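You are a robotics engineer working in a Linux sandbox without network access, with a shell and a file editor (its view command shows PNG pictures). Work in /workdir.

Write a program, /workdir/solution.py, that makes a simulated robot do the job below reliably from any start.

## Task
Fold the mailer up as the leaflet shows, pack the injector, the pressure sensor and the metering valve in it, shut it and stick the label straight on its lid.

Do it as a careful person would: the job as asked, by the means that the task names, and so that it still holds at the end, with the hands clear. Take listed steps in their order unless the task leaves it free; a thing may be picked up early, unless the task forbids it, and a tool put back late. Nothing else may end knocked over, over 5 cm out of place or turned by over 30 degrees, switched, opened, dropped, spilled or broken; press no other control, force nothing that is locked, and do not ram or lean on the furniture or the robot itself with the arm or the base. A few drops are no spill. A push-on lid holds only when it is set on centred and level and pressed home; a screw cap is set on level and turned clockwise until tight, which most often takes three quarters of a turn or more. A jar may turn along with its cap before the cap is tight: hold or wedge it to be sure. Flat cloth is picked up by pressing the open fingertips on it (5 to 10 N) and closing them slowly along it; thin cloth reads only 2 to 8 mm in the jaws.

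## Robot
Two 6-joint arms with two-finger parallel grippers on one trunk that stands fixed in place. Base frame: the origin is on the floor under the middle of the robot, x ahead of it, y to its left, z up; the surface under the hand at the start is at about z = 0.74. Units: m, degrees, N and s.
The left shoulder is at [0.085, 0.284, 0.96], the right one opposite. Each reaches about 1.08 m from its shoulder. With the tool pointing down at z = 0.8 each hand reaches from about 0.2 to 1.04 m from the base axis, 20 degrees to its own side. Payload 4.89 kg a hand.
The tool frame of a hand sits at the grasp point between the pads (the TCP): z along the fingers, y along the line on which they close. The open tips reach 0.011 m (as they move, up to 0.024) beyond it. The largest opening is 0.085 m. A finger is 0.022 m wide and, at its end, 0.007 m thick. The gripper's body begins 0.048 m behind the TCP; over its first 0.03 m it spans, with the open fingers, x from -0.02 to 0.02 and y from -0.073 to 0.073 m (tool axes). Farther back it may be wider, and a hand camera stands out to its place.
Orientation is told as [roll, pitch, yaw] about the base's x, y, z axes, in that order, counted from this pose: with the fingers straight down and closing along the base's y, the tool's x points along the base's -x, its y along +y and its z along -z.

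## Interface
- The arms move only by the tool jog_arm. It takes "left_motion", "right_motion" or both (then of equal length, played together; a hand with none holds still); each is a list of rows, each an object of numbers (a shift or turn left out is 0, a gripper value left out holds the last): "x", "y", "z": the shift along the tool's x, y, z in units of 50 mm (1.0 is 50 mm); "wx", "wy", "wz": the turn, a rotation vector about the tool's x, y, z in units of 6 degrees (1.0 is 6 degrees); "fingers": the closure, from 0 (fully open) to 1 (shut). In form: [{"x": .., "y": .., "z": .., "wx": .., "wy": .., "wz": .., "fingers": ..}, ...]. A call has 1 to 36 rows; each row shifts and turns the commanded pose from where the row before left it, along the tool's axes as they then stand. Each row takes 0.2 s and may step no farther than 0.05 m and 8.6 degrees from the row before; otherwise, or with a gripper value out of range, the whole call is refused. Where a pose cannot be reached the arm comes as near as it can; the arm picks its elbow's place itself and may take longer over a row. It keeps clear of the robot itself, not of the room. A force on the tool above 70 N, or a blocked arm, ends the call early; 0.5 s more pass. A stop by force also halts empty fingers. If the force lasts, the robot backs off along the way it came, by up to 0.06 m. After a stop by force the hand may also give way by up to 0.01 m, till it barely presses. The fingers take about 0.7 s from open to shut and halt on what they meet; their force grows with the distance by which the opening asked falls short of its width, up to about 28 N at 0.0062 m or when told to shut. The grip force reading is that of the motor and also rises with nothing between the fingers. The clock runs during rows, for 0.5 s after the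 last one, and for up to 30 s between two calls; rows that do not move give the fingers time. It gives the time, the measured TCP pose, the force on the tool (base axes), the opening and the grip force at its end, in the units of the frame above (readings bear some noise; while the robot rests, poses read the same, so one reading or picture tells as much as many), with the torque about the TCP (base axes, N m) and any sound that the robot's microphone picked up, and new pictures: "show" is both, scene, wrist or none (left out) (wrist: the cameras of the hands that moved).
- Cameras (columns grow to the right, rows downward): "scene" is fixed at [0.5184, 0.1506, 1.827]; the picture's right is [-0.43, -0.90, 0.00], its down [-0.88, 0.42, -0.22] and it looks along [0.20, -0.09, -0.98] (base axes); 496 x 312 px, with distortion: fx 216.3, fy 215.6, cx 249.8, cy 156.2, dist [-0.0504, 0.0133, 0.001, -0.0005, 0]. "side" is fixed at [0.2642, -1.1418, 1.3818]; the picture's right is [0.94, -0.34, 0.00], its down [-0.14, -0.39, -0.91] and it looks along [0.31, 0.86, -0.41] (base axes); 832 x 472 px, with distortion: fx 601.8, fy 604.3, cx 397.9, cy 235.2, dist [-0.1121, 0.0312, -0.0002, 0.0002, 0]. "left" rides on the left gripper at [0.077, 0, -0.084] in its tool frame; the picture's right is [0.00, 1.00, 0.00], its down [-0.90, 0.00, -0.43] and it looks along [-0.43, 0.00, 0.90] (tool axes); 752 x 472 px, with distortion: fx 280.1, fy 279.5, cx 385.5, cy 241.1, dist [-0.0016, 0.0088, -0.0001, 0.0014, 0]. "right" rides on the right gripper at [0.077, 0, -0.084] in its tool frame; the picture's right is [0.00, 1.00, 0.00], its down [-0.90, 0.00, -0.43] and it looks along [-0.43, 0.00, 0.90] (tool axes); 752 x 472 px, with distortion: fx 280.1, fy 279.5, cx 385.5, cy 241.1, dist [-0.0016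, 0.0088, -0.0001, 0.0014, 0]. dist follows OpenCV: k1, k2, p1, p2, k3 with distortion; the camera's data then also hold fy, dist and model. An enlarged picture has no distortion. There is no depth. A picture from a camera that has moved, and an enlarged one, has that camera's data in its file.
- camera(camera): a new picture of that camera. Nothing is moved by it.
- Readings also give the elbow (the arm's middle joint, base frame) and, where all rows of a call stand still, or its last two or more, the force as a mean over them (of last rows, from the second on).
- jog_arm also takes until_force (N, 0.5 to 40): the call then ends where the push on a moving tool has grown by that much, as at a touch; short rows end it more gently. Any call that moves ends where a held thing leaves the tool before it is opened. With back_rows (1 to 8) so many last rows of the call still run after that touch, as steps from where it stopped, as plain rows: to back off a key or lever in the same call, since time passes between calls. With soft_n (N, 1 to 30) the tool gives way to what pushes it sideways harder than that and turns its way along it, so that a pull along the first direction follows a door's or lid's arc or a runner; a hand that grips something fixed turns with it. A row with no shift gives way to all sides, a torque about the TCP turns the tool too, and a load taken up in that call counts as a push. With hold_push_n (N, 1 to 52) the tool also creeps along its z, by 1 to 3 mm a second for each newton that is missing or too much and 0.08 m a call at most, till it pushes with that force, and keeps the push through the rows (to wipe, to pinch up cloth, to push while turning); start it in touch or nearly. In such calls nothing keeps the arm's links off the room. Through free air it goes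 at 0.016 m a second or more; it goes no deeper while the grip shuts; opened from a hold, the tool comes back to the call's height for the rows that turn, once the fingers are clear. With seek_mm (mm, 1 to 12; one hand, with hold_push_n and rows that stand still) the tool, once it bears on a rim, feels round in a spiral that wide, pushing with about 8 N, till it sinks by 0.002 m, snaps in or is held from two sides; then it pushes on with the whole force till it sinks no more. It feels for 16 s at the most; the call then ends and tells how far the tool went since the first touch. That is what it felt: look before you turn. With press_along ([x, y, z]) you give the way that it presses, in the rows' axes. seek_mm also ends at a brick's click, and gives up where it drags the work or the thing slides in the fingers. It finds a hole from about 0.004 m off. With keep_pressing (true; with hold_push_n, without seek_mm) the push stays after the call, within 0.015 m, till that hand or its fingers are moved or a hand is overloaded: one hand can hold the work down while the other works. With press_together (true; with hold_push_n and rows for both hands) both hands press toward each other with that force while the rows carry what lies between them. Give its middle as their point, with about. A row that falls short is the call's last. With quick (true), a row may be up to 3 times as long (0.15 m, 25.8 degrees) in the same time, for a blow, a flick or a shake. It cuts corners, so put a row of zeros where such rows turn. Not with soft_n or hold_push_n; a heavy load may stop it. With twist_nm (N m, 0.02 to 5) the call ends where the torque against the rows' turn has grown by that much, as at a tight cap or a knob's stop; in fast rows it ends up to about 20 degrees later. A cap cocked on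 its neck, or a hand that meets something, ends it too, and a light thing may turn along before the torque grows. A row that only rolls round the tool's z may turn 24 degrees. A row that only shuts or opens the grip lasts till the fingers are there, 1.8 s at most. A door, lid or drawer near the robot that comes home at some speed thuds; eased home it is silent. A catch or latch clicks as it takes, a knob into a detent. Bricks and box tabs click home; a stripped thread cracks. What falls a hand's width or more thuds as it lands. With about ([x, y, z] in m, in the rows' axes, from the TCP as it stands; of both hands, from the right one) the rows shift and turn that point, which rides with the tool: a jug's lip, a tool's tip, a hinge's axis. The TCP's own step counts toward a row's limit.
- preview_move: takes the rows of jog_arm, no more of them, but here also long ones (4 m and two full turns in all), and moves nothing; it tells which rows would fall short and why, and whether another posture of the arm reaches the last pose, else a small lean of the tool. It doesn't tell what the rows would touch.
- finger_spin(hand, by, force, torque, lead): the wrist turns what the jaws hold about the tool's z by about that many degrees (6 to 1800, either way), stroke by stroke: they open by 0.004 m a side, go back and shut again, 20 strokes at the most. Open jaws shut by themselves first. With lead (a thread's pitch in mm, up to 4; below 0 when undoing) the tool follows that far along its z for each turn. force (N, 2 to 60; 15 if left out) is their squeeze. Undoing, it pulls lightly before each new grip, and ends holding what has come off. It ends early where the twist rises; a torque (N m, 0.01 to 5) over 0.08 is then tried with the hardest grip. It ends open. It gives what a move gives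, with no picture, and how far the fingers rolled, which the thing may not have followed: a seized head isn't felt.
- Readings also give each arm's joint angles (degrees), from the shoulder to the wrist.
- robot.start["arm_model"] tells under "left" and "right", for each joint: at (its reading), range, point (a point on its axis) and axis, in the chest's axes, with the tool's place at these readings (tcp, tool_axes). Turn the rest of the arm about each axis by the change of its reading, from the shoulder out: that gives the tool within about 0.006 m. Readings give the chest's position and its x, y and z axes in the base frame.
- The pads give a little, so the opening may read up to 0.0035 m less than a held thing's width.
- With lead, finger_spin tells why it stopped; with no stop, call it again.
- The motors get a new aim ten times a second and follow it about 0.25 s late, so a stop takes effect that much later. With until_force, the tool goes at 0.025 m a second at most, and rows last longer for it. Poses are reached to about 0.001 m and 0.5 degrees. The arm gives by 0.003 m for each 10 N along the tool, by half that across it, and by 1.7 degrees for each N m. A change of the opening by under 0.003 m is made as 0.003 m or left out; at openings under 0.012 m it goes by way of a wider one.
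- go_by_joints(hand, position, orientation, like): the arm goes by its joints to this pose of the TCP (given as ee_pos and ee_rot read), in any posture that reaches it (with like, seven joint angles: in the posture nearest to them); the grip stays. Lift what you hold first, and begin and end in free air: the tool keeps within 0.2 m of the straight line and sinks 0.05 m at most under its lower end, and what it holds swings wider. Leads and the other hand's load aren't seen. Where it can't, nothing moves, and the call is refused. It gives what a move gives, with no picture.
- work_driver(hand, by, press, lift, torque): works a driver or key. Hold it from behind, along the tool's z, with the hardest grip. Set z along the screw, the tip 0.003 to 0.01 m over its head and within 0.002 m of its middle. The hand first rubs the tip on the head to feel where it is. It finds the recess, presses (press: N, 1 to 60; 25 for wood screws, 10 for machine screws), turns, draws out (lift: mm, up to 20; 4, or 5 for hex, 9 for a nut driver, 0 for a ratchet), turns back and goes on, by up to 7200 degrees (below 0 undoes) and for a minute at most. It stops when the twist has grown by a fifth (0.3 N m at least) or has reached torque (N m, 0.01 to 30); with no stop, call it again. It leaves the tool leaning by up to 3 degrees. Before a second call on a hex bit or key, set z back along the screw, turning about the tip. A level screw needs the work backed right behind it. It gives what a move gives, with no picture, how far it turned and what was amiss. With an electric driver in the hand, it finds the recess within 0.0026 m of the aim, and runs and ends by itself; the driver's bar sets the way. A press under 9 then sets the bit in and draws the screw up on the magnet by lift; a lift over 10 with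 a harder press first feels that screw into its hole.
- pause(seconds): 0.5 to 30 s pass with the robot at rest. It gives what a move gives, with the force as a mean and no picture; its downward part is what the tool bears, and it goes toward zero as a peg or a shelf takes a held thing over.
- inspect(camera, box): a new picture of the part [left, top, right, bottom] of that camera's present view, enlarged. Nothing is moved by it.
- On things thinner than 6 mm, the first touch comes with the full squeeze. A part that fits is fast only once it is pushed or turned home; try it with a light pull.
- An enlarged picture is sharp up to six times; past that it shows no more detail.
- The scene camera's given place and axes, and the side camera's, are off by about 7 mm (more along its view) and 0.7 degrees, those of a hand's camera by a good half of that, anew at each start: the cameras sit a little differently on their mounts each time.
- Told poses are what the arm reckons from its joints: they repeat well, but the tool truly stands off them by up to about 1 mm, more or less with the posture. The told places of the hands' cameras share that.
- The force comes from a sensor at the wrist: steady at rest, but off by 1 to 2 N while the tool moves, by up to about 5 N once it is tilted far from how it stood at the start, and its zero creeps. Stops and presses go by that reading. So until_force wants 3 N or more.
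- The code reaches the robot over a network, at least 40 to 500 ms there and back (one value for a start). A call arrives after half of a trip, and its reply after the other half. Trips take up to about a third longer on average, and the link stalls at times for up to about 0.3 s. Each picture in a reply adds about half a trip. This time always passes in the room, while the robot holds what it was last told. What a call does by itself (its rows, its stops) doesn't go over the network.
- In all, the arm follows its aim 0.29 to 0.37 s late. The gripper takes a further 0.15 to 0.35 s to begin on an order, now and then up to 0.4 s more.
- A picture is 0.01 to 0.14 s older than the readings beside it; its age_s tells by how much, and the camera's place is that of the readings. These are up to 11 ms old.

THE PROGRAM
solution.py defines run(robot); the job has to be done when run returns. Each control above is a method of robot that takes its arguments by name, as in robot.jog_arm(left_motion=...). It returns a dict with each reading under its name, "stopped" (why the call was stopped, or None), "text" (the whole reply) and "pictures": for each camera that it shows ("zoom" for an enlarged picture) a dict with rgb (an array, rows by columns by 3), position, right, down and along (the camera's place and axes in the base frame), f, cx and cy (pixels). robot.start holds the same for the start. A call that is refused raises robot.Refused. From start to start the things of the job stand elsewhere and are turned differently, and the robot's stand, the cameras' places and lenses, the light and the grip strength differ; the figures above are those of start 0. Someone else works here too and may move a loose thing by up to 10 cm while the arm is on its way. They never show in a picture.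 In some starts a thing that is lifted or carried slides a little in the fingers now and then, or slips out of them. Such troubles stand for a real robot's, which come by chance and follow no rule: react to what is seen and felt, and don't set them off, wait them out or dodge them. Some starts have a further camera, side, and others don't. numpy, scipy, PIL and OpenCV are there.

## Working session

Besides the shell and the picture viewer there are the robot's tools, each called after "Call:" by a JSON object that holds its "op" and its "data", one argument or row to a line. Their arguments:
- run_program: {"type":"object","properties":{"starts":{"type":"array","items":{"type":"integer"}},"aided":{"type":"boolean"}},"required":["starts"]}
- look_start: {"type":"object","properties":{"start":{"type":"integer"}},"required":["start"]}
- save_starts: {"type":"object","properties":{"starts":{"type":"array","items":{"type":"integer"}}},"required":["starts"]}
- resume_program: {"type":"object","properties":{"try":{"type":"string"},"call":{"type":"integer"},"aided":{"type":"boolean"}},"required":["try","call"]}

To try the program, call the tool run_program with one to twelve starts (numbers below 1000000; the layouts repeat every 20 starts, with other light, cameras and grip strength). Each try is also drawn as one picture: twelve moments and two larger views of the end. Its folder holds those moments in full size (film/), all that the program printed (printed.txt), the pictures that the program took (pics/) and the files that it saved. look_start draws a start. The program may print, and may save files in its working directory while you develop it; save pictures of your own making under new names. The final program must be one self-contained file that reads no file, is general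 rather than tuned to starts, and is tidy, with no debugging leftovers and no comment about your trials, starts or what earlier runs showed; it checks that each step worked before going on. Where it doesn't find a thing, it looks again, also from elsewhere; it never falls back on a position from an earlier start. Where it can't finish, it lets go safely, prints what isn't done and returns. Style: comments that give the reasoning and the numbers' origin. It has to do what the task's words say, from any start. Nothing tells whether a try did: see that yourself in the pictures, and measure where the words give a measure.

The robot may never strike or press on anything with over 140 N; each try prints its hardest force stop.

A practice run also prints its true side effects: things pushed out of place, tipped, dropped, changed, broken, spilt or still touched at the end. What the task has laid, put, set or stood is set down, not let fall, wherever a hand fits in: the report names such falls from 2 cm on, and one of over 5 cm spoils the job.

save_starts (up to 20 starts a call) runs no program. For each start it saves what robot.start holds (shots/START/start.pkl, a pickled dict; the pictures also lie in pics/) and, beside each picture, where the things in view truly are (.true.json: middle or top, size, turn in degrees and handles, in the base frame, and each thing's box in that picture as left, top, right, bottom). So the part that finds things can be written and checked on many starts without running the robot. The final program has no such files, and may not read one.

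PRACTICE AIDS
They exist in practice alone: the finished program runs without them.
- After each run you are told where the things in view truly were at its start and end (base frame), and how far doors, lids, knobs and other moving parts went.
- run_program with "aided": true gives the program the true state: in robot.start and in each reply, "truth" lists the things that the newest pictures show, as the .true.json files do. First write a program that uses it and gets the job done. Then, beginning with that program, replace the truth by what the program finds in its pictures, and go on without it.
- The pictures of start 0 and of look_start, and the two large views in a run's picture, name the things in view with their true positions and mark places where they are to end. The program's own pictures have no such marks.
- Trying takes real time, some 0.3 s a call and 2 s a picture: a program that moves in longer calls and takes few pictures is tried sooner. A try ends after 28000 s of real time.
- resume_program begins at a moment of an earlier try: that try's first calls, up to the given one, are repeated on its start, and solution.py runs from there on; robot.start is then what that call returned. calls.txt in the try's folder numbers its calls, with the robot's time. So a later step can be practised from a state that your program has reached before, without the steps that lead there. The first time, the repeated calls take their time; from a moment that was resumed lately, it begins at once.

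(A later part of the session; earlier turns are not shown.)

View /workdir/v/scenes.png

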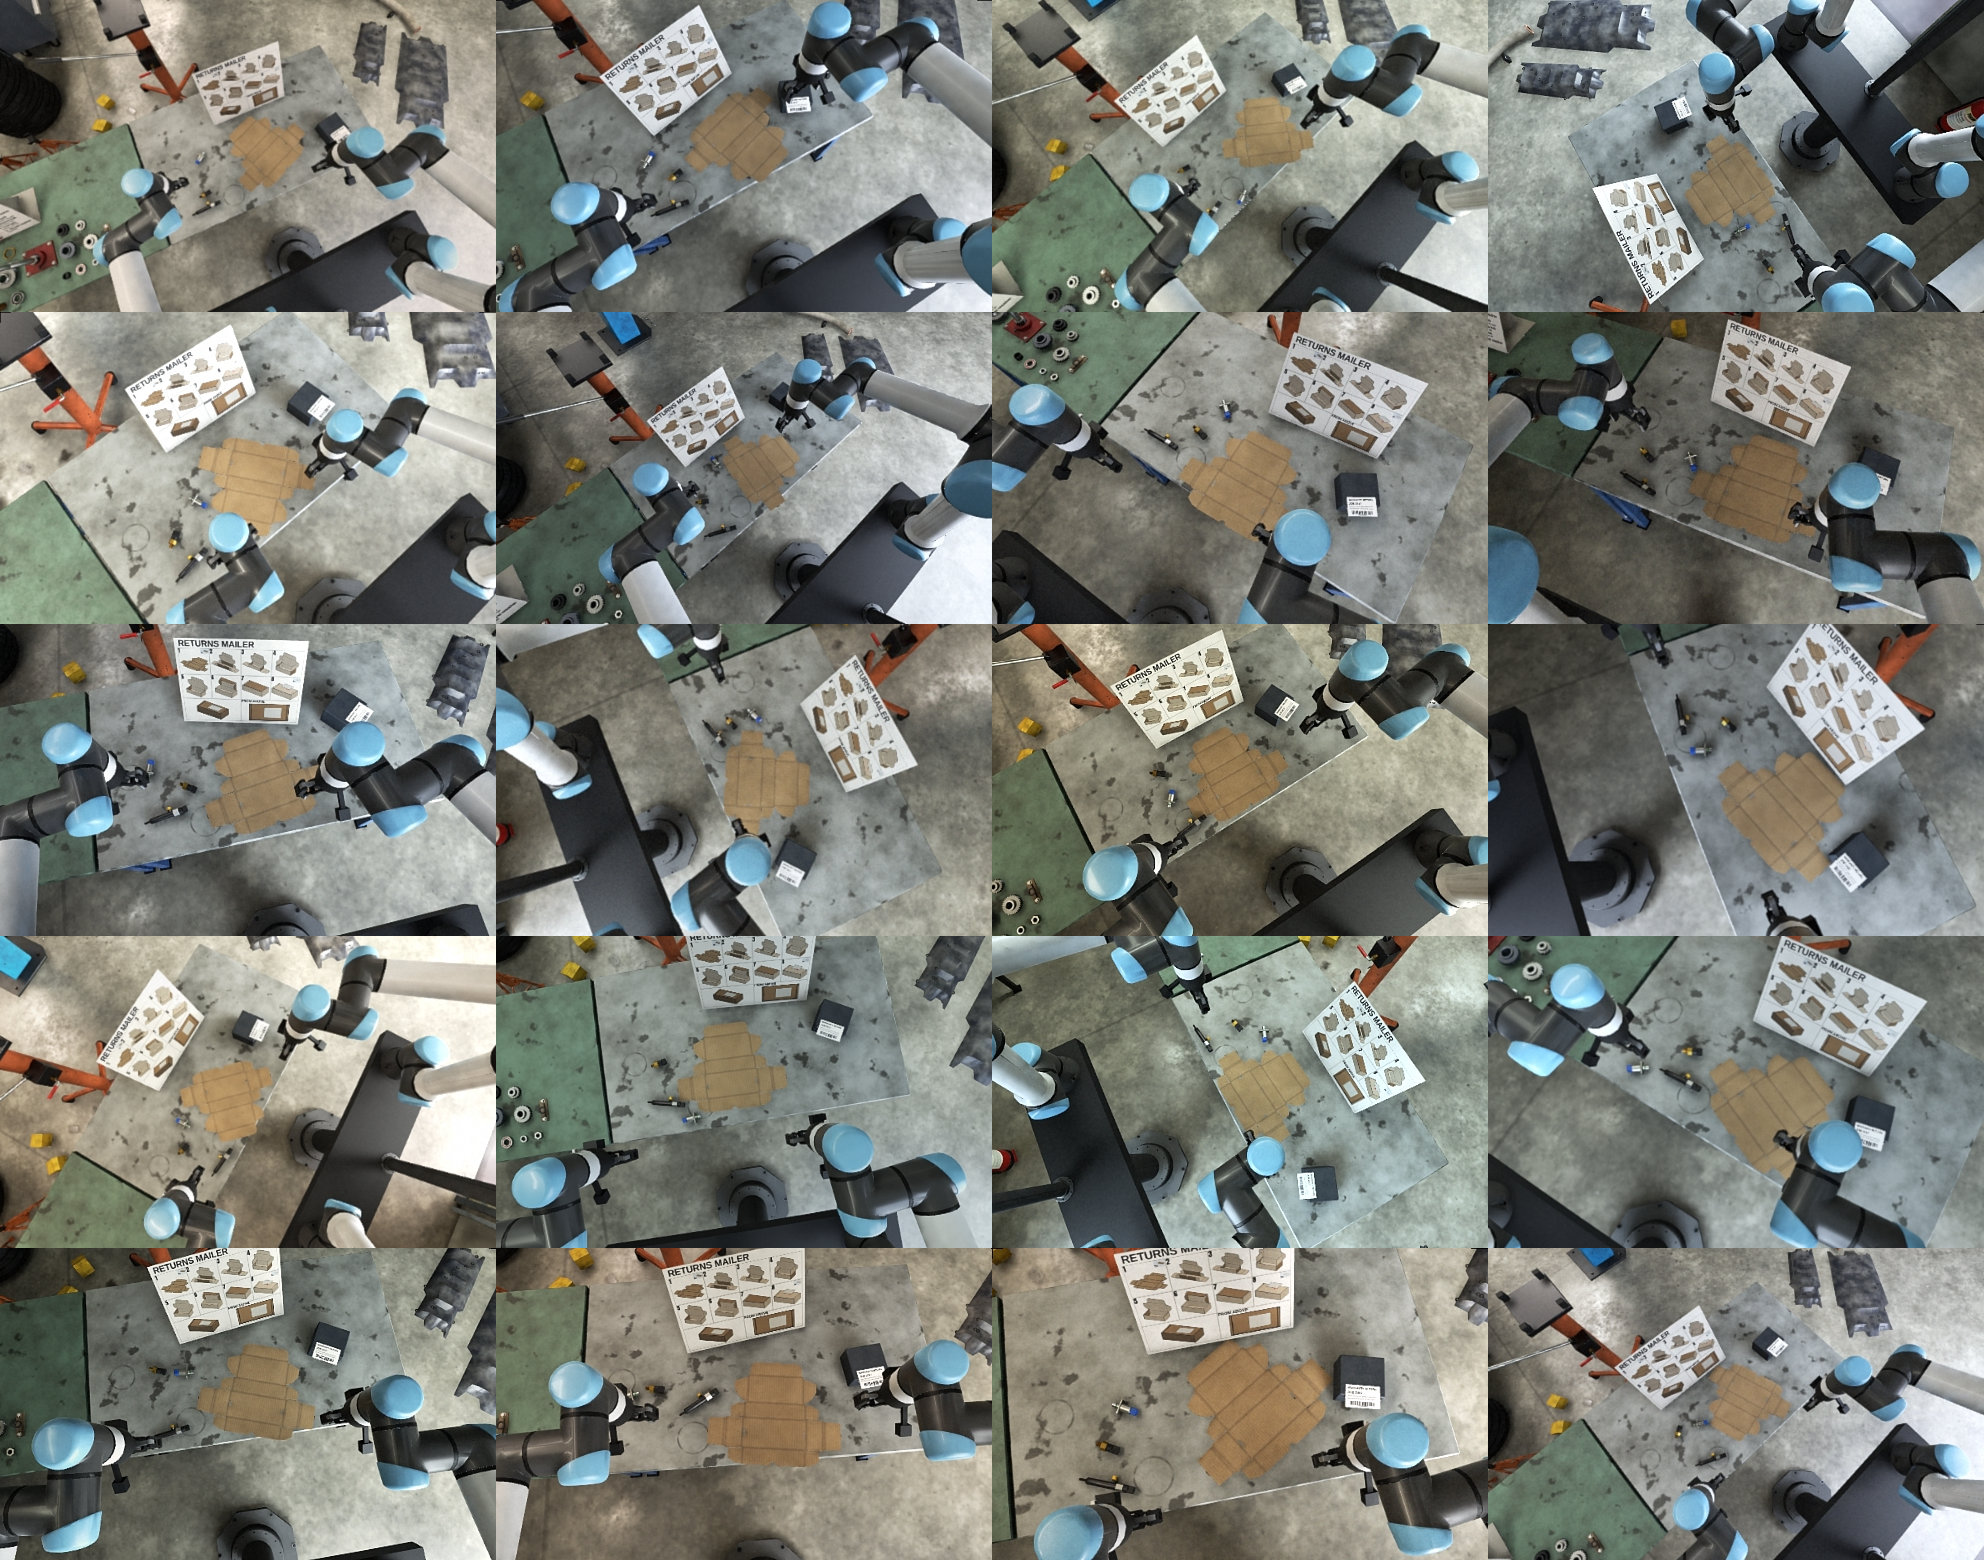

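```bash
cd /workdir; cat > solution.py <<'E'
import numpy as np, cv2
def run(robot):
    print(robot.start.get('truth'))
    r=robot.inspect(camera='side', box=[490,120,670,270])
    r=robot.go_by_joints(hand='left', position=[0.6,0.5,1.05], orientation=[0,0,0])
    print(r['text'])
    r=robot.go_by_joints(hand='right', position=[0.80,-0.02,1.02], orientation=[0,-70,0])
    print(r['text'])
    r=robot.camera(camera='right')
    print(r['text'])
    r=robot.inspect(camera='right', box=[200,60,560,300])
    print(r['text'])
    r=robot.go_by_joints(hand='right', position=[0.78,-0.05,1.0], orientation=[0,-25,0])
    print(r['text'])
    r=robot.camera(camera='right')
    r=robot.inspect(camera='right', box=[150,30,620,330])
    print({k:v for k,v in r.items() if k!='pictures'})
    print({k:(v if k!='rgb' else v.shape) for k,v in r['pictures']['zoom'].items()})
E
```

```text
(no output)
```

Call:
{"op": "run_program", "data": {
  "starts": [0],
  "aided": true
}}

```text
start 0: the program ran to its end; ended at 8 s after 8 calls; force stops 0; side effects: none; picture: runs/002_start0/film.png
truly, at the start (base frame, m): mailer middle [0.696, -0.059, 0.741], turned -68.0 degrees; injector middle [0.6, 0.353, 0.75], turned -89.0 degrees; mailer inside top [0.699, -0.057, 0.743], turned -68.0 degrees; pressure sensor middle [0.658, 0.332, 0.752], turned -83.0 degrees; metering valve middle [0.841, 0.285, 0.751], turned 125.0 degrees; label middle [0.64, -0.403, 0.816], turned -81.0 degrees; mailer front wall middle [0.626, -0.087, 0.741], turned to 0.0 degrees (shut 90.0, open 0.0); mailer right front ear middle [0.673, -0.199, 0.741], turned to -0.0 degrees (shut 90.0, open 0.0); mailer left front ear middle [0.581, 0.025, 0.741], turned to -0.0 degrees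 (shut 90.0, open 0.0); mailer right outer wall middle [0.745, -0.179, 0.741], turned to -0.0 degrees (shut 90.0, open 0.0); mailer left inner wall middle [0.624, 0.116, 0.741], turned to 0.0 degrees (shut 90.0, open 0.0); mailer right wall top middle [0.756, -0.207, 0.741], turned to 0.0 degrees (shut 90.0, open 0.0); label feeder middle [0.692, -0.395, 0.777], turned -81.0 degrees; mailer right inner wall middle [0.767, -0.234, 0.741], turned to 0.0 degrees (shut 90.0, open 0.0); mailer left lid wing middle [0.792, 0.101, 0.741], turned to 0.0 degrees (shut 90.0, open 0.0); mailer left wall top middle [0.635, 0.089, 0.741], turned to -0.0 degrees (shut 90.0, open 0.0)
truly, at the end (base frame, m): mailer middle [0.696, -0.059, 0.741], turned -68.0 degrees; injector middle [0.6, 0.353, 0.75], turned -89.0 degrees; mailer inside top [0.699, -0.057, 0.743], turned -68.0 degrees; pressure sensor middle [0.658, 0.332, 0.752], turned -83.0 degrees; metering valve middle [0.841, 0.285, 0.751], turned 125.0 degrees; label middle [0.64, -0.403, 0.816], turned -81.0 degrees; mailer back wall middle [0.766, -0.03, 0.741], turned to -0.0 degrees (shut 90.0, open 0.0); mailer lid middle [0.834, -0.002, 0.741], turned to -0.0 degrees (shut 90.0, open 0.0); mailer right back ear middle [0.81, -0.143, 0.741], turned to 0.0 degrees (shut 90.0, open 0.0); mailer right lid wing middle [0.876, -0.105, 0.741], turned to 0.0 degrees (shut 90.0, open 0.0); mailer right outer wall middle [0.745, -0.179, 0.741], turned to -0.0 degrees (shut 90.0, open 0.0); mailer tuck flap middle [0.899, 0.024, 0.741], turned to -0.0 degrees (shut 90.0, open 0.0); mailer left back ear middle [0.718, 0.081, 0.741], turned to 0.0 degrees (shut 90.0, open 0.0); mailer left lid wing middle [0.792, 0.101, 0.741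], turned to 0.0 degrees (shut 90.0, open 0.0); mailer right wall top middle [0.756, -0.207, 0.741], turned to 0.0 degrees (shut 90.0, open 0.0); mailer front wall middle [0.626, -0.087, 0.741], turned to 0.0 degrees (shut 90.0, open 0.0)
truly, parts that move: mailer front wall turns from 90 (shut) to 0 (open) degrees: 0 at the start, 0 to 0 on the way, 0 at the end; mailer right front ear turns from 90 (shut) to 0 (open) degrees: -0 at the start, -0 to -0 on the way, -0 at the end; mailer left front ear turns from 90 (shut) to 0 (open) degrees: -0 at the start, -0 to -0 on the way, -0 at the end; mailer right outer wall turns from 90 (shut) to 0 (open) degrees: -0 at the start, -0 to -0 on the way, -0 at the end; mailer left inner wall turns from 90 (shut) to 0 (open) degrees: 0 at the start, 0 to 0 on the way, 0 at the end; mailer right wall top turns from 90 (shut) to 0 (open) degrees: 0 at the start, 0 to 0 on the way, 0 at the end; mailer right inner wall turns from 90 (shut) to 0 (open) degrees: 0 at the start, 0 to 0 on the way, 0 at the end; mailer left lid wing turns from 90 (shut) to 0 (open) degrees: 0 at the start, 0 to 0 on the way, 0 at the end
85, 0.751], 'size': [0.07, 0.042, 0.022], 'yaw': 125.0, 'tilt': 0, 'foot_top_z': [0.74, 0.762]}, {'name': 'label', 'centre': [0.64, -0.403, 0.816], 'size': [0.09, 0.06, 0.0], 'yaw': -81.0, 'tilt': 0, 'foot_top_z': [0.815, 0.816]}, {'name': 'mailer back wall', 'centre': [0.766, -0.03, 0.741], 'moves': 'turns', 'axis': [0.38, -0.93, 0.0], 'pivot': [0.741, -0.04, 0.741], 'now': -0.0, 'shut_open': [90.0, 0.0]}, {'name': 'mailer lid', 'centre': [0.834, -0.002, 0.741], 'moves': 'turns', 'axis': [0.38, -0.93, 0.0], 'pivot': [0.79, -0.02, 0.741], 'now': -0.0, 'shut_open': [90.0, 0.0]}, {'name': 'mailer right back ear', 'centre':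 [0.81, -0.143, 0.741], 'handles': [[0.812, -0.159, 0.741]], 'moves': 'turns', 'axis': [-0.93, -0.38, 0.0], 'pivot': [0.804, -0.123, 0.741], 'now': 0.0, 'shut_open': [90.0, 0.0]}, {'name': 'mailer right lid wing', 'centre': [0.876, -0.105, 0.741], 'handles': [[0.892, -0.117, 0.741]], 'moves': 'turns', 'axis': [-0.93, -0.38, 0.0], 'pivot': [0.867, -0.088, 0.741], 'now': 0.0, 'shut_open': [90.0, 0.0]}, {'name': 'mailer right outer wall', 'centre': [0.745, -0.179, 0.741], 'moves': 'turns', 'axis': [-0.93, -0.38, 0.0], 'pivot': [0.735, -0.155, 0.741], 'now': -0.0, 'shut_open': [90.0, 0.0]}, {'name': 'mailer tuck flap', 'centre': [0.899, 0.024, 0.741], 'handles': [[0.913, 0.03, 0.741]], 'moves': 'turns', 'axis': [0.38, -0.93, 0.0], 'pivot': [0.877, 0.016, 0.741], 'now': -0.0, 'shut_open': [90.0, 0.0]}, {'name': 'mailer left back ear', 'centre': [0.718, 0.081, 0.741], 'handles': [[0.709, 0.094, 0.741]], 'moves': 'turns', 'axis': [0.93, 0.38, 0.0], 'pivot': [0.728, 0.062, 0.741], 'now': 0.0, 'shut_open': [90.0, 0.0]}, {'name': 'mailer left lid wing', 'centre': [0.792, 0.101, 0.741], 'handles': [[0.795, 0.12, 0.741]], 'moves': 'turns', 'axis': [0.93, 0.38, 0.0], 'pivot': [0.797, 0.082, 0.741], 'now': 0.0, 'shut_open': [90.0, 0.0]}, {'name': 'mailer right wall top', 'centre': [0.756, -0.207, 0.741], 'moves': 'turns', 'axis': [-0.93, -0.38, 0.0], 'pivot': [0.755, -0.204, 0.741], 'now': 0.0, 'shut_open': [90.0, 0.0]}, {'name': 'mailer front wall', 'centre': [0.626, -0.087, 0.741], 'moves': 'turns', 'axis': [-0.38, 0.93, 0.0], 'pivot': [0.65, -0.078, 0.741], 'now': 0.0, 'shut_open': [90.0, 0.0]}]}
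{'position': array([ 0.6749, -0.051 ,  1.0441]), 'right': array([-0.0022,  1.    ,  0.0039]), 'down': array([ 0.6357, -0.0016,  0.772 ]), 'along': array([ 0.772 ,  0.0042, -0.6357]), 'f': 440.0, 'cx': 378.0, 'cy': 331.4, 'age_s': 0.051, 'rgb': (472, 752, 3)}
```

```bash
cd /workdir; ls -R runs/002_start0 | head -50; cat runs/002_start0/calls.txt; cut -c1-300 runs/002_start0/printed.txt | head -80
```

```text
runs/002_start0:
calls.txt
film
film.png
pics
printed.txt
solution.py

runs/002_start0/film:
00_0s.png
01_0s.png
02_0s.png
03_7s.png
04_7s.png
05_7s.png
06_7s.png
07_7s.png
08_7s.png
09_8s.png
10_8s.png
11_8s.png

runs/002_start0/pics:
000_left.json
000_left.png
000_right.json
000_right.png
000_scene.json
000_scene.png
000_side.json
000_side.png
001_zoom.json
001_zoom.png
004_right.json
004_right.png
005_zoom.json
005_zoom.png
008_right.json
008_right.png
009_zoom.json
009_zoom.png
1 0.1 s inspect
2 1.6 s go_by_joints
3 4.5 s go_by_joints
4 4.6 s camera
5 4.8 s inspect
6 7.2 s go_by_joints
7 7.3 s camera
8 7.6 s inspect
[{'name': 'mailer', 'centre': [0.696, -0.059, 0.741], 'size': [0.206, 0.098, 0.003], 'yaw': -68.0, 'tilt': 0, 'foot_top_z': [0.74, 0.743]}, {'name': 'injector', 'centre': [0.6, 0.353, 0.75], 'size': [0.15, 0.037, 0.025], 'yaw': -89.0, 'tilt': 12, 'foot_top_z': [0.731, 0.768]}, {'name': 'mailer insid
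clock: 1.6
left_ee_pos: [0.6001, 0.5, 1.0503]
left_ee_rot: [-0.1, -0.2, -0.1]
left_contact_force: [0.1, 1.0, -0.1]
left_ft_torque: [-0.12, 0.02, 0.01]
left_finger_gap: 0.0851
left_grip_force: 0.0
left_joint angles: [-22.7, 6.4, 0.0, 97.0, 103.4, 89.9, -22.8]
left_elbow: [0.106, 0.4321, 1.382]
right_ee_pos: [0.5348, -0.1684, 1.0557]
right_ee_rot: [0.0, 0.0, 0.0]
right_contact_force: [0.1, 0.3, 0.4]
right_ft_torque: [-0.05, 0.02, 0.0]
right_finger_gap: 0.0851
right_grip_force: 0.1
right_joint angles: [13.5, 5.1, 0.0, 97.6, 102.7, 90.0, 13.5]
right_elbow: [0.095, -0.404, 1.383]
chest position: [-0.0001, 0.0, 0.9599]
chest axes: [[1.0, 0.0002, 0.0], [-0.0002, 1.0, 0.0], [0.0, 0.0, 1.0]]
clock: 4.5
left_ee_pos: [0.5999, 0.5001, 1.0505]
left_ee_rot: [0.0, -0.1, -0.1]
left_contact_force: [-0.3, 0.7, -0.1]
left_ft_torque: [-0.09, -0.03, 0.02]
left_finger_gap: 0.0851
left_grip_force: 0.2
left_joint angles: [-22.7, 6.4, 0.0, 96.9, 103.3, 90.0, -22.8]
left_elbow: [0.106, 0.4321, 1.382]
right_ee_pos: [0.7999, -0.0201, 1.0199]
right_ee_rot: [-0.4, -69.8, 0.4]
right_contact_force: [0.3, -3.5, 2.4]
right_ft_torque: [0.17, 0.31, 0.41]
right_finger_gap: 0.0851
right_grip_force: 0.1
right_joint angles: [26.1, 44.6, 0.0, 85.4, 197.7, 114.4, 9.5]
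right_elbow: [0.3249, -0.283, 1.2629]
chest position: [-0.0001, 0.0, 0.9599]
chest axes: [[1.0, 0.0001, 0.0], [-0.0001, 1.0, 0.0], [0.0, 0.0, 1.0]]
taken
1.96 times; it has an f, cx and cy of its own
clock: 7.2
left_ee_pos: [0.6, 0.5, 1.0505]
left_ee_rot: [0.0, -0.1, -0.1]
left_contact_force: [-0.1, 0.6, -0.3]
left_ft_torque: [-0.08, 0.0, 0.02]
left_finger_gap: 0.0851
left_grip_force: 0.0
left_joint angles: [-22.7, 6.4, 0.0, 96.9, 103.3, 90.0, -22.8]
left_elbow: [0.106, 0.4321, 1.382]
right_ee_pos: [0.7799, -0.0503, 1.0005]
right_ee_rot: [0.2, -25.1, 0.1]
right_contact_force: [0.5, -0.8, 0.6]
right_ft_torque: [0.12, 0.1, 0.02]
right_finger_gap: 0.0851
right_grip_force: 0.0
right_joint angles: [20.1, 35.1, 0.0, 73.9, 132.8, 98.2, 18.3]
right_elbow: [0.2868, -0.3289, 1.3081]
chest position: [-0.0001, 0.0, 0.9599]
chest axes: [[1.0, 0.0, 0.0], [0.0, 1.0, 0.0], [0.0, 0.0, 1.0]]
{'stopped': None, 'text': '1.57 times; it has an f, cx and cy of its own', '1.57 times; it has an f, cx and cy of its own': '', 'truth': [{'name': 'mailer', 'centre': [0.696, -0.059, 0.741], 'size': [0.206, 0.098, 0.003], 'yaw': -68.0, 'tilt': 0, 'foot_top_z': [0.74, 0.743]}, {'name': 'injector', 'c
{'position': array([ 0.6749, -0.051 ,  1.0441]), 'right': array([-0.0022,  1.    ,  0.0039]), 'down': array([ 0.6357, -0.0016,  0.772 ]), 'along': array([ 0.772 ,  0.0042, -0.6357]), 'f': 440.0, 'cx': 378.0, 'cy': 331.4, 'age_s': 0.051, 'rgb': (472, 752, 3)}
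```

View /workdir/runs/002_start0/pics/009_zoom.png

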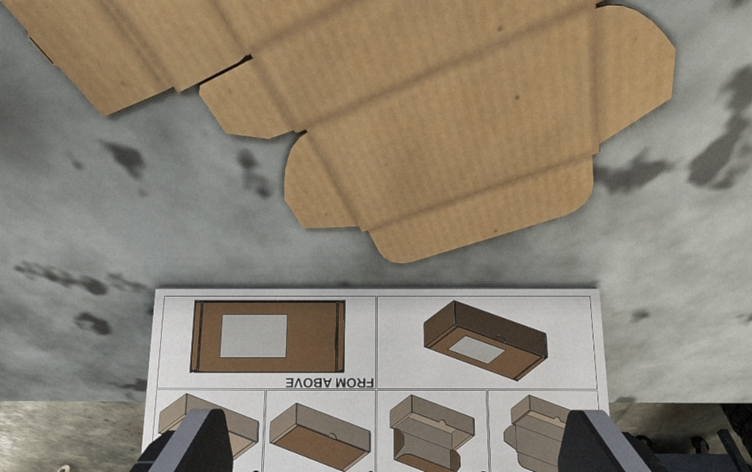

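View /workdir/runs/002_start0/pics/004_right.png

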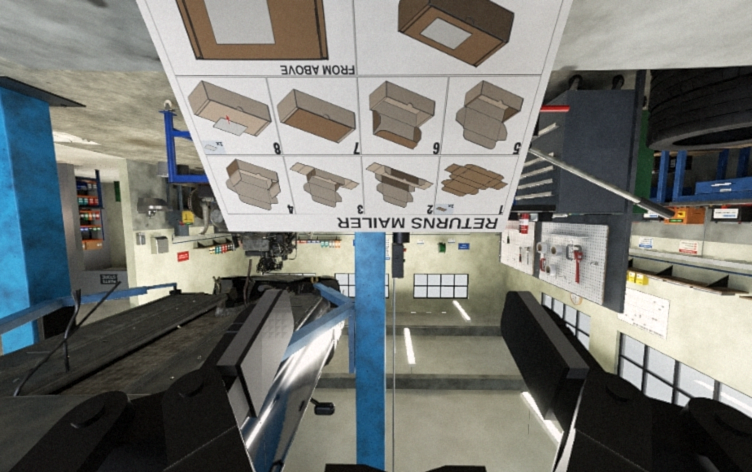

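View /workdir/runs/002_start0/pics/001_zoom.png

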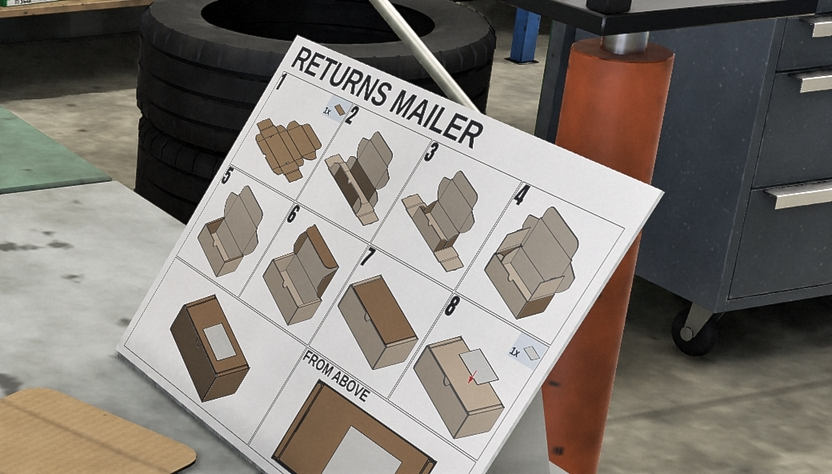

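View /workdir/runs/002_start0/film.png

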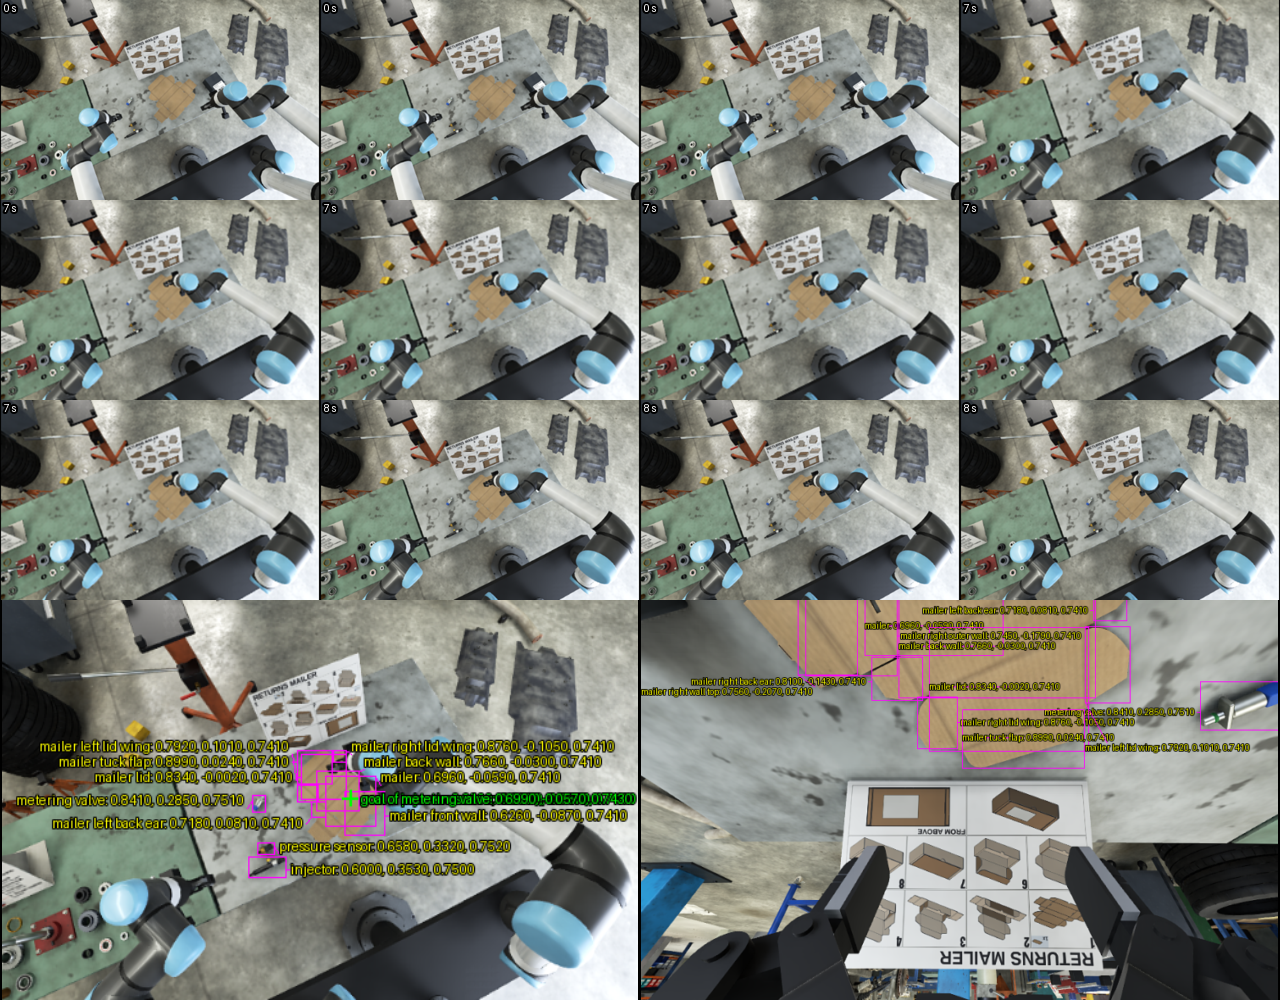

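```bash
cd /workdir; cat > solution.py <<'E'
import numpy as np, cv2
def run(robot):
    r=robot.go_by_joints(hand='left', position=[0.6,0.5,1.05], orientation=[0,0,0])
    r=robot.go_by_joints(hand='right', position=[0.86,-0.03,0.97], orientation=[0,-55,0])
    r=robot.camera(camera='right')
    for b in ([140,20,400,180],[370,20,630,180],[140,140,400,300],[370,140,630,300],[160,220,400,370],[370,220,610,370]):
        r=robot.inspect(camera='right', box=b)
    r=robot.go_by_joints(hand='right', position=[0.80,-0.03,1.0], orientation=[0,25,0])
    r=robot.camera(camera='right')
    r=robot.inspect(camera='right', box=[120,10,650,340])
    r=robot.go_by_joints(hand='right', position=[0.70,-0.03,1.0], orientation=[0,25,0])
    r=robot.camera(camera='right')
    r=robot.inspect(camera='right', box=[120,10,650,340])
    r=robot.go_by_joints(hand='right', position=[0.64,-0.40,0.93], orientation=[0,0,0])
    r=robot.camera(camera='right')
    r=robot.inspect(camera='side', box=[420,300,560,410])
    r=robot.inspect(camera='side', box=[310,190,450,260])
    r=robot.inspect(camera='side', box=[320,220,540,340])
E
```

```text
(no output)
```

Call:
{"op": "run_program", "data": {
  "starts": [0]
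}}

```text
start 0: the program crashed; ended at 6 s after 10 calls; force stops 0; side effects: none; picture: runs/003_start0/film.png
truly, at the start (base frame, m): mailer middle [0.696, -0.059, 0.741], turned -68.0 degrees; injector middle [0.6, 0.353, 0.75], turned -89.0 degrees; mailer inside top [0.699, -0.057, 0.743], turned -68.0 degrees; pressure sensor middle [0.658, 0.332, 0.752], turned -83.0 degrees; metering valve middle [0.841, 0.285, 0.751], turned 125.0 degrees; label middle [0.64, -0.403, 0.816], turned -81.0 degrees; mailer front wall middle [0.626, -0.087, 0.741], turned to 0.0 degrees (shut 90.0, open 0.0); mailer right front ear middle [0.673, -0.199, 0.741], turned to -0.0 degrees (shut 90.0, open 0.0); mailer left front ear middle [0.581, 0.025, 0.741], turned to -0.0 degrees (shut 90.0, open 0.0); mailer right outer wall middle [0.745, -0.179, 0.741], turned to -0.0 degrees (shut 90.0, open 0.0); mailer left inner wall middle [0.624, 0.116, 0.741], turned to 0.0 degrees (shut 90.0, open 0.0); mailer right wall top middle [0.756, -0.207, 0.741], turned to 0.0 degrees (shut 90.0, open 0.0); label feeder middle [0.692, -0.395, 0.777], turned -81.0 degrees; mailer right inner wall middle [0.767, -0.234, 0.741], turned to 0.0 degrees (shut 90.0, open 0.0); mailer left lid wing middle [0.792, 0.101, 0.741], turned to 0.0 degrees (shut 90.0, open 0.0); mailer left wall top middle [0.635, 0.089, 0.741], turned to -0.0 degrees (shut 90.0, open 0.0)
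truly, at the end (base frame, m): mailer middle [0.696, -0.059, 0.741], turned -68.0 degrees; injector middle [0.6, 0.353, 0.75], turned -89.0 degrees; mailer inside top [0.699, -0.057, 0.743], turned -68.0 degrees; pressure sensor middle [0.658, 0.332, 0.752], turned -83.0 degrees; metering valve middle [0.841, 0.285, 0.751], turned 125.0 degrees; label middle [0.64, -0.403, 0.816], turned -81.0 degrees; mailer lid middle [0.834, -0.002, 0.741], turned to -0.0 degrees (shut 90.0, open 0.0); mailer tuck flap middle [0.899, 0.024, 0.741], turned to -0.0 degrees (shut 90.0, open 0.0); mailer right lid wing middle [0.876, -0.105, 0.741], turned to 0.0 degrees (shut 90.0, open 0.0); mailer back wall middle [0.766, -0.03, 0.741], turned to -0.0 degrees (shut 90.0, open 0.0); leaflet middle [1.074, -0.059, 0.873], turned -90.0 degrees; mailer right back ear middle [0.81, -0.143, 0.741], turned to 0.0 degrees (shut 90.0, open 0.0); mailer left lid wing middle [0.792, 0.101, 0.741], turned to 0.0 degrees (shut 90.0, open 0.0); mailer left back ear middle [0.718, 0.081, 0.741], turned to 0.0 degrees (shut 90.0, open 0.0); mailer right outer wall middle [0.745, -0.179, 0.741], turned to -0.0 degrees (shut 90.0, open 0.0); mailer right wall top middle [0.756, -0.207, 0.741], turned to 0.0 degrees (shut 90.0, open 0.0)
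truly, parts that move: mailer front wall turns from 90 (shut) to 0 (open) degrees: 0 at the start, 0 to 0 on the way, 0 at the end; mailer right front ear turns from 90 (shut) to 0 (open) degrees: -0 at the start, -0 to -0 on the way, -0 at the end; mailer left front ear turns from 90 (shut) to 0 (open) degrees: -0 at the start, -0 to -0 on the way, -0 at the end; mailer right outer wall turns from 90 (shut) to 0 (open) degrees: -0 at the start, -0 to -0 on the way, -0 at the end; mailer left inner wall turns from 90 (shut) to 0 (open) degrees: 0 at the start, 0 to 0 on the way, 0 at the end; mailer right wall top turns from 90 (shut) to 0 (open) degrees: 0 at the start, 0 to 0 on the way, 0 at the end; mailer right inner wall turns from 90 (shut) to 0 (open) degrees: 0 at the start, 0 to 0 on the way, 0 at the end; mailer left lid wing turns from 90 (shut) to 0 (open) degrees: 0 at the start, 0 to 0 on the way, 0 at the end
Traceback (most recent call last):
  File "solution.py", line 8, in run
    r=robot.go_by_joints(hand='right', position=[0.80,-0.03,1.0], orientation=[0,25,0])
Refused: it found no way there; nothing moved
```

```bash
cd /workdir; ls runs/003_start0/pics; python3 -c "
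import cv2,numpy as np,glob
f=sorted(glob.glob('runs/003_start0/pics/*zoom.png'))
ims=[cv2.rotate(cv2.imread(x),cv2.ROTATE_180) for x in f]
ims=[cv2.resize(i,(752,472)) for i in ims]
g=np.vstack([np.hstack([ims[5],ims[4]]),np.hstack([ims[3],ims[2]]),np.hstack([ims[1],ims[0]])])
cv2.imwrite('v/leaf.png',g)
"
```

```text
000_left.json
000_left.png
000_right.json
000_right.png
000_scene.json
000_scene.png
000_side.json
000_side.png
003_right.json
003_right.png
004_zoom.json
004_zoom.png
005_zoom.json
005_zoom.png
006_zoom.json
006_zoom.png
007_zoom.json
007_zoom.png
008_zoom.json
008_zoom.png
009_zoom.json
009_zoom.png
```

View /workdir/v/leaf.png

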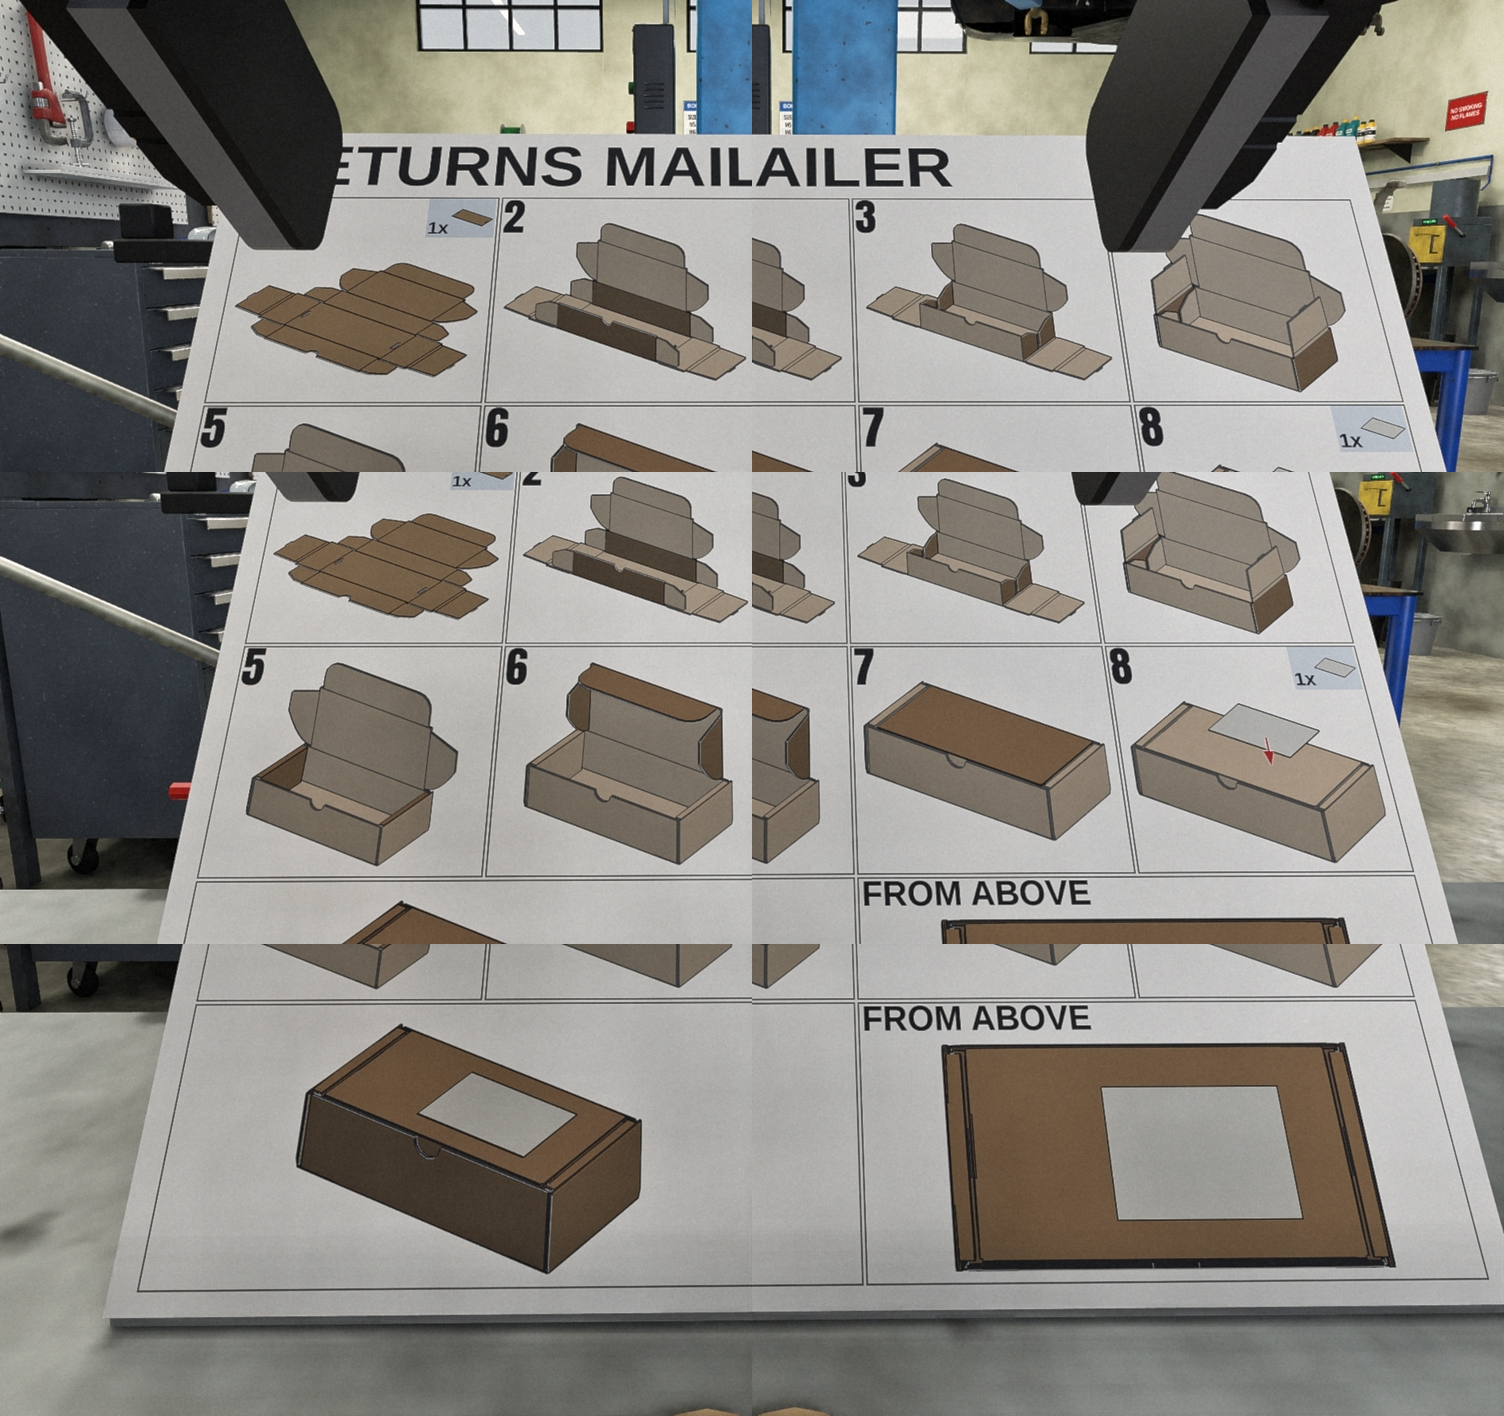

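```bash
cd /workdir; mkdir -p src
cat > src/lib.py <<'E'
import math, pickle
import numpy as np, cv2
from scipy.spatial.transform import Rotation as Rot

DOWN = np.diag([-1.0, 1.0, -1.0])

def rot(axis, deg):
    a = np.asarray({'x': (1, 0, 0), 'y': (0, 1, 0), 'z': (0, 0, 1)}[axis] if isinstance(axis, str) else axis, float)
    return Rot.from_rotvec(a / np.linalg.norm(a) * math.radians(deg)).as_matrix()

def from_rpy(r, p, y):
    return rot('z', y) @ rot('y', p) @ rot('x', r) @ DOWN

def to_rpy(R):
    return Rot.from_matrix(R @ DOWN.T).as_euler('xyz', degrees=True)

def V(*a):
    return np.array(a, float)

class Rig:
    def __init__(s, robot):
        s.robot = robot
        s.last = robot.start
        s.cmd = {h: s.pose(h) for h in ('left', 'right')}
        s.truth = {}
        s.note(robot.start)
    def note(s, r):
        for t in r.get('truth') or []:
            s.truth[t['name']] = t
    def pose(s, h):
        return V(*s.last[h + '_ee_pos']), from_rpy(*s.last[h + '_ee_rot'])
    def force(s, h):
        return V(*s.last[h + '_contact_force'])
    def gap(s, h):
        return s.last[h + '_finger_gap']
    def sync(s, h):
        s.cmd[h] = s.pose(h)
    def move(s, left=None, right=None, step=0.04, turn=8.0, **kw):
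        """paths: lists of (p, R, closure) with None for 'as before'"""
        paths = {h: p for h, p in (('left', left), ('right', right)) if p is not None}
        n = max(len(p) for p in paths.values())
        rows = {h: [] for h in paths}
        cur = {h: s.cmd[h] for h in paths}
        for i in range(n):
            seg, k = {}, 1
            for h, path in paths.items():
                w = tuple(path[i]) + (None,) * 3 if i < len(path) else (None,) * 3
                p0, R0 = cur[h]
                p1 = p0 if w[0] is None else np.asarray(w[0], float)
                R1 = R0 if w[1] is None else w[1]
                rv = Rot.from_matrix(R0.T @ R1).as_rotvec()
                k = max(k, math.ceil(np.linalg.norm(p1 - p0) / step - 1e-6), math.ceil(np.degrees(np.linalg.norm(rv)) / turn - 1e-6))
                seg[h] = (p0, R0, p1, rv, w[2]); cur[h] = (p1, R1)
            for h, (p0, R0, p1, rv, g) in seg.items():
                for j in range(k):
                    R = R0 @ Rot.from_rotvec(rv * j / k).as_matrix()
                    d = R.T @ (p1 - p0) / k / 0.05
                    w = np.degrees(rv) / k / 6
                    row = dict(zip(('x', 'y', 'z', 'wx', 'wy', 'wz'), map(float, np.r_[d, w])))
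                    if g is not None:
                        row['fingers'] = float(g)
                    rows[h].append(row)
        N = len(next(iter(rows.values())))
        for a in range(0, N, 36):
            r = s.robot.jog_arm(**{h + '_motion': rows[h][a:a + 36] for h in rows}, **kw)
            s.last = r; s.note(r)
            if r['stopped']:
                for h in paths: s.sync(h)
                return r
        s.cmd.update(cur)
        return r
    def say(s, tag=''):
        r = s.last
        out = f"[{tag}] t={r['clock']}"
        for h in ('left', 'right'):
            e = (s.pose(h)[0] - s.cmd[h][0]) * 1000
            out += f" | {h[0].upper()} {r[h+'_ee_pos']} {r[h+'_ee_rot']} e={np.round(e,1).tolist()} F={r[h+'_contact_force']} g={r[h+'_finger_gap']}"
        if r['stopped']: out += ' STOP: ' + str(r['stopped'])
        extra = [l for l in r['text'].split('\n') if not l.startswith(('left_', 'right_', 'chest', 'clock'))]
        print(out, extra if extra else '')
    def angles(s, r=None):
        r = r or s.last
        print('   ang:', {t['name'][7:]: t['now'] for t in r.get('truth') or [] if 'now' in t}, [(t['centre'], t['yaw'], t['tilt']) for t in r.get('truth') or [] if t['name'] == 'mailer'])
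E
cat > mk.py <<'E'
import sys
open('solution.py','w').write('\n'.join(open(f).read() for f in ['src/lib.py']+sys.argv[1:]))
E
cat > src/e1.py <<'E'
def run(robot):
    g = Rig(robot)
    g.move(left=[(V(0.6,0.5,1.05),DOWN)], right=[(V(0.80,-0.03,0.97),from_rpy(0,25,0))]); g.say()
    print(g.last['right_joint angles'])
    robot.camera(camera='right')
    robot.inspect(camera='right', box=[120,10,650,340])
    g.move(right=[(V(0.70,-0.03,0.97),from_rpy(0,25,0))]); g.say()
    robot.camera(camera='right')
    robot.inspect(camera='right', box=[120,10,650,340])
    g.move(right=[(V(0.64,-0.40,0.95),DOWN),(V(0.64,-0.40,0.90),DOWN)]); g.say()
    robot.camera(camera='right')
    g.move(right=[(V(0.50,-0.42,0.95),from_rpy(0,-40,0)),(V(0.53,-0.42,0.83),from_rpy(0,-60,0))]); g.say()
    robot.camera(camera='right')
    robot.inspect(camera='side', box=[420,300,560,410])
    robot.inspect(camera='side', box=[310,190,450,260])
    robot.inspect(camera='side', box=[320,220,540,340])
E
python3 mk.py src/e1.py
```

```text
(no output)
```

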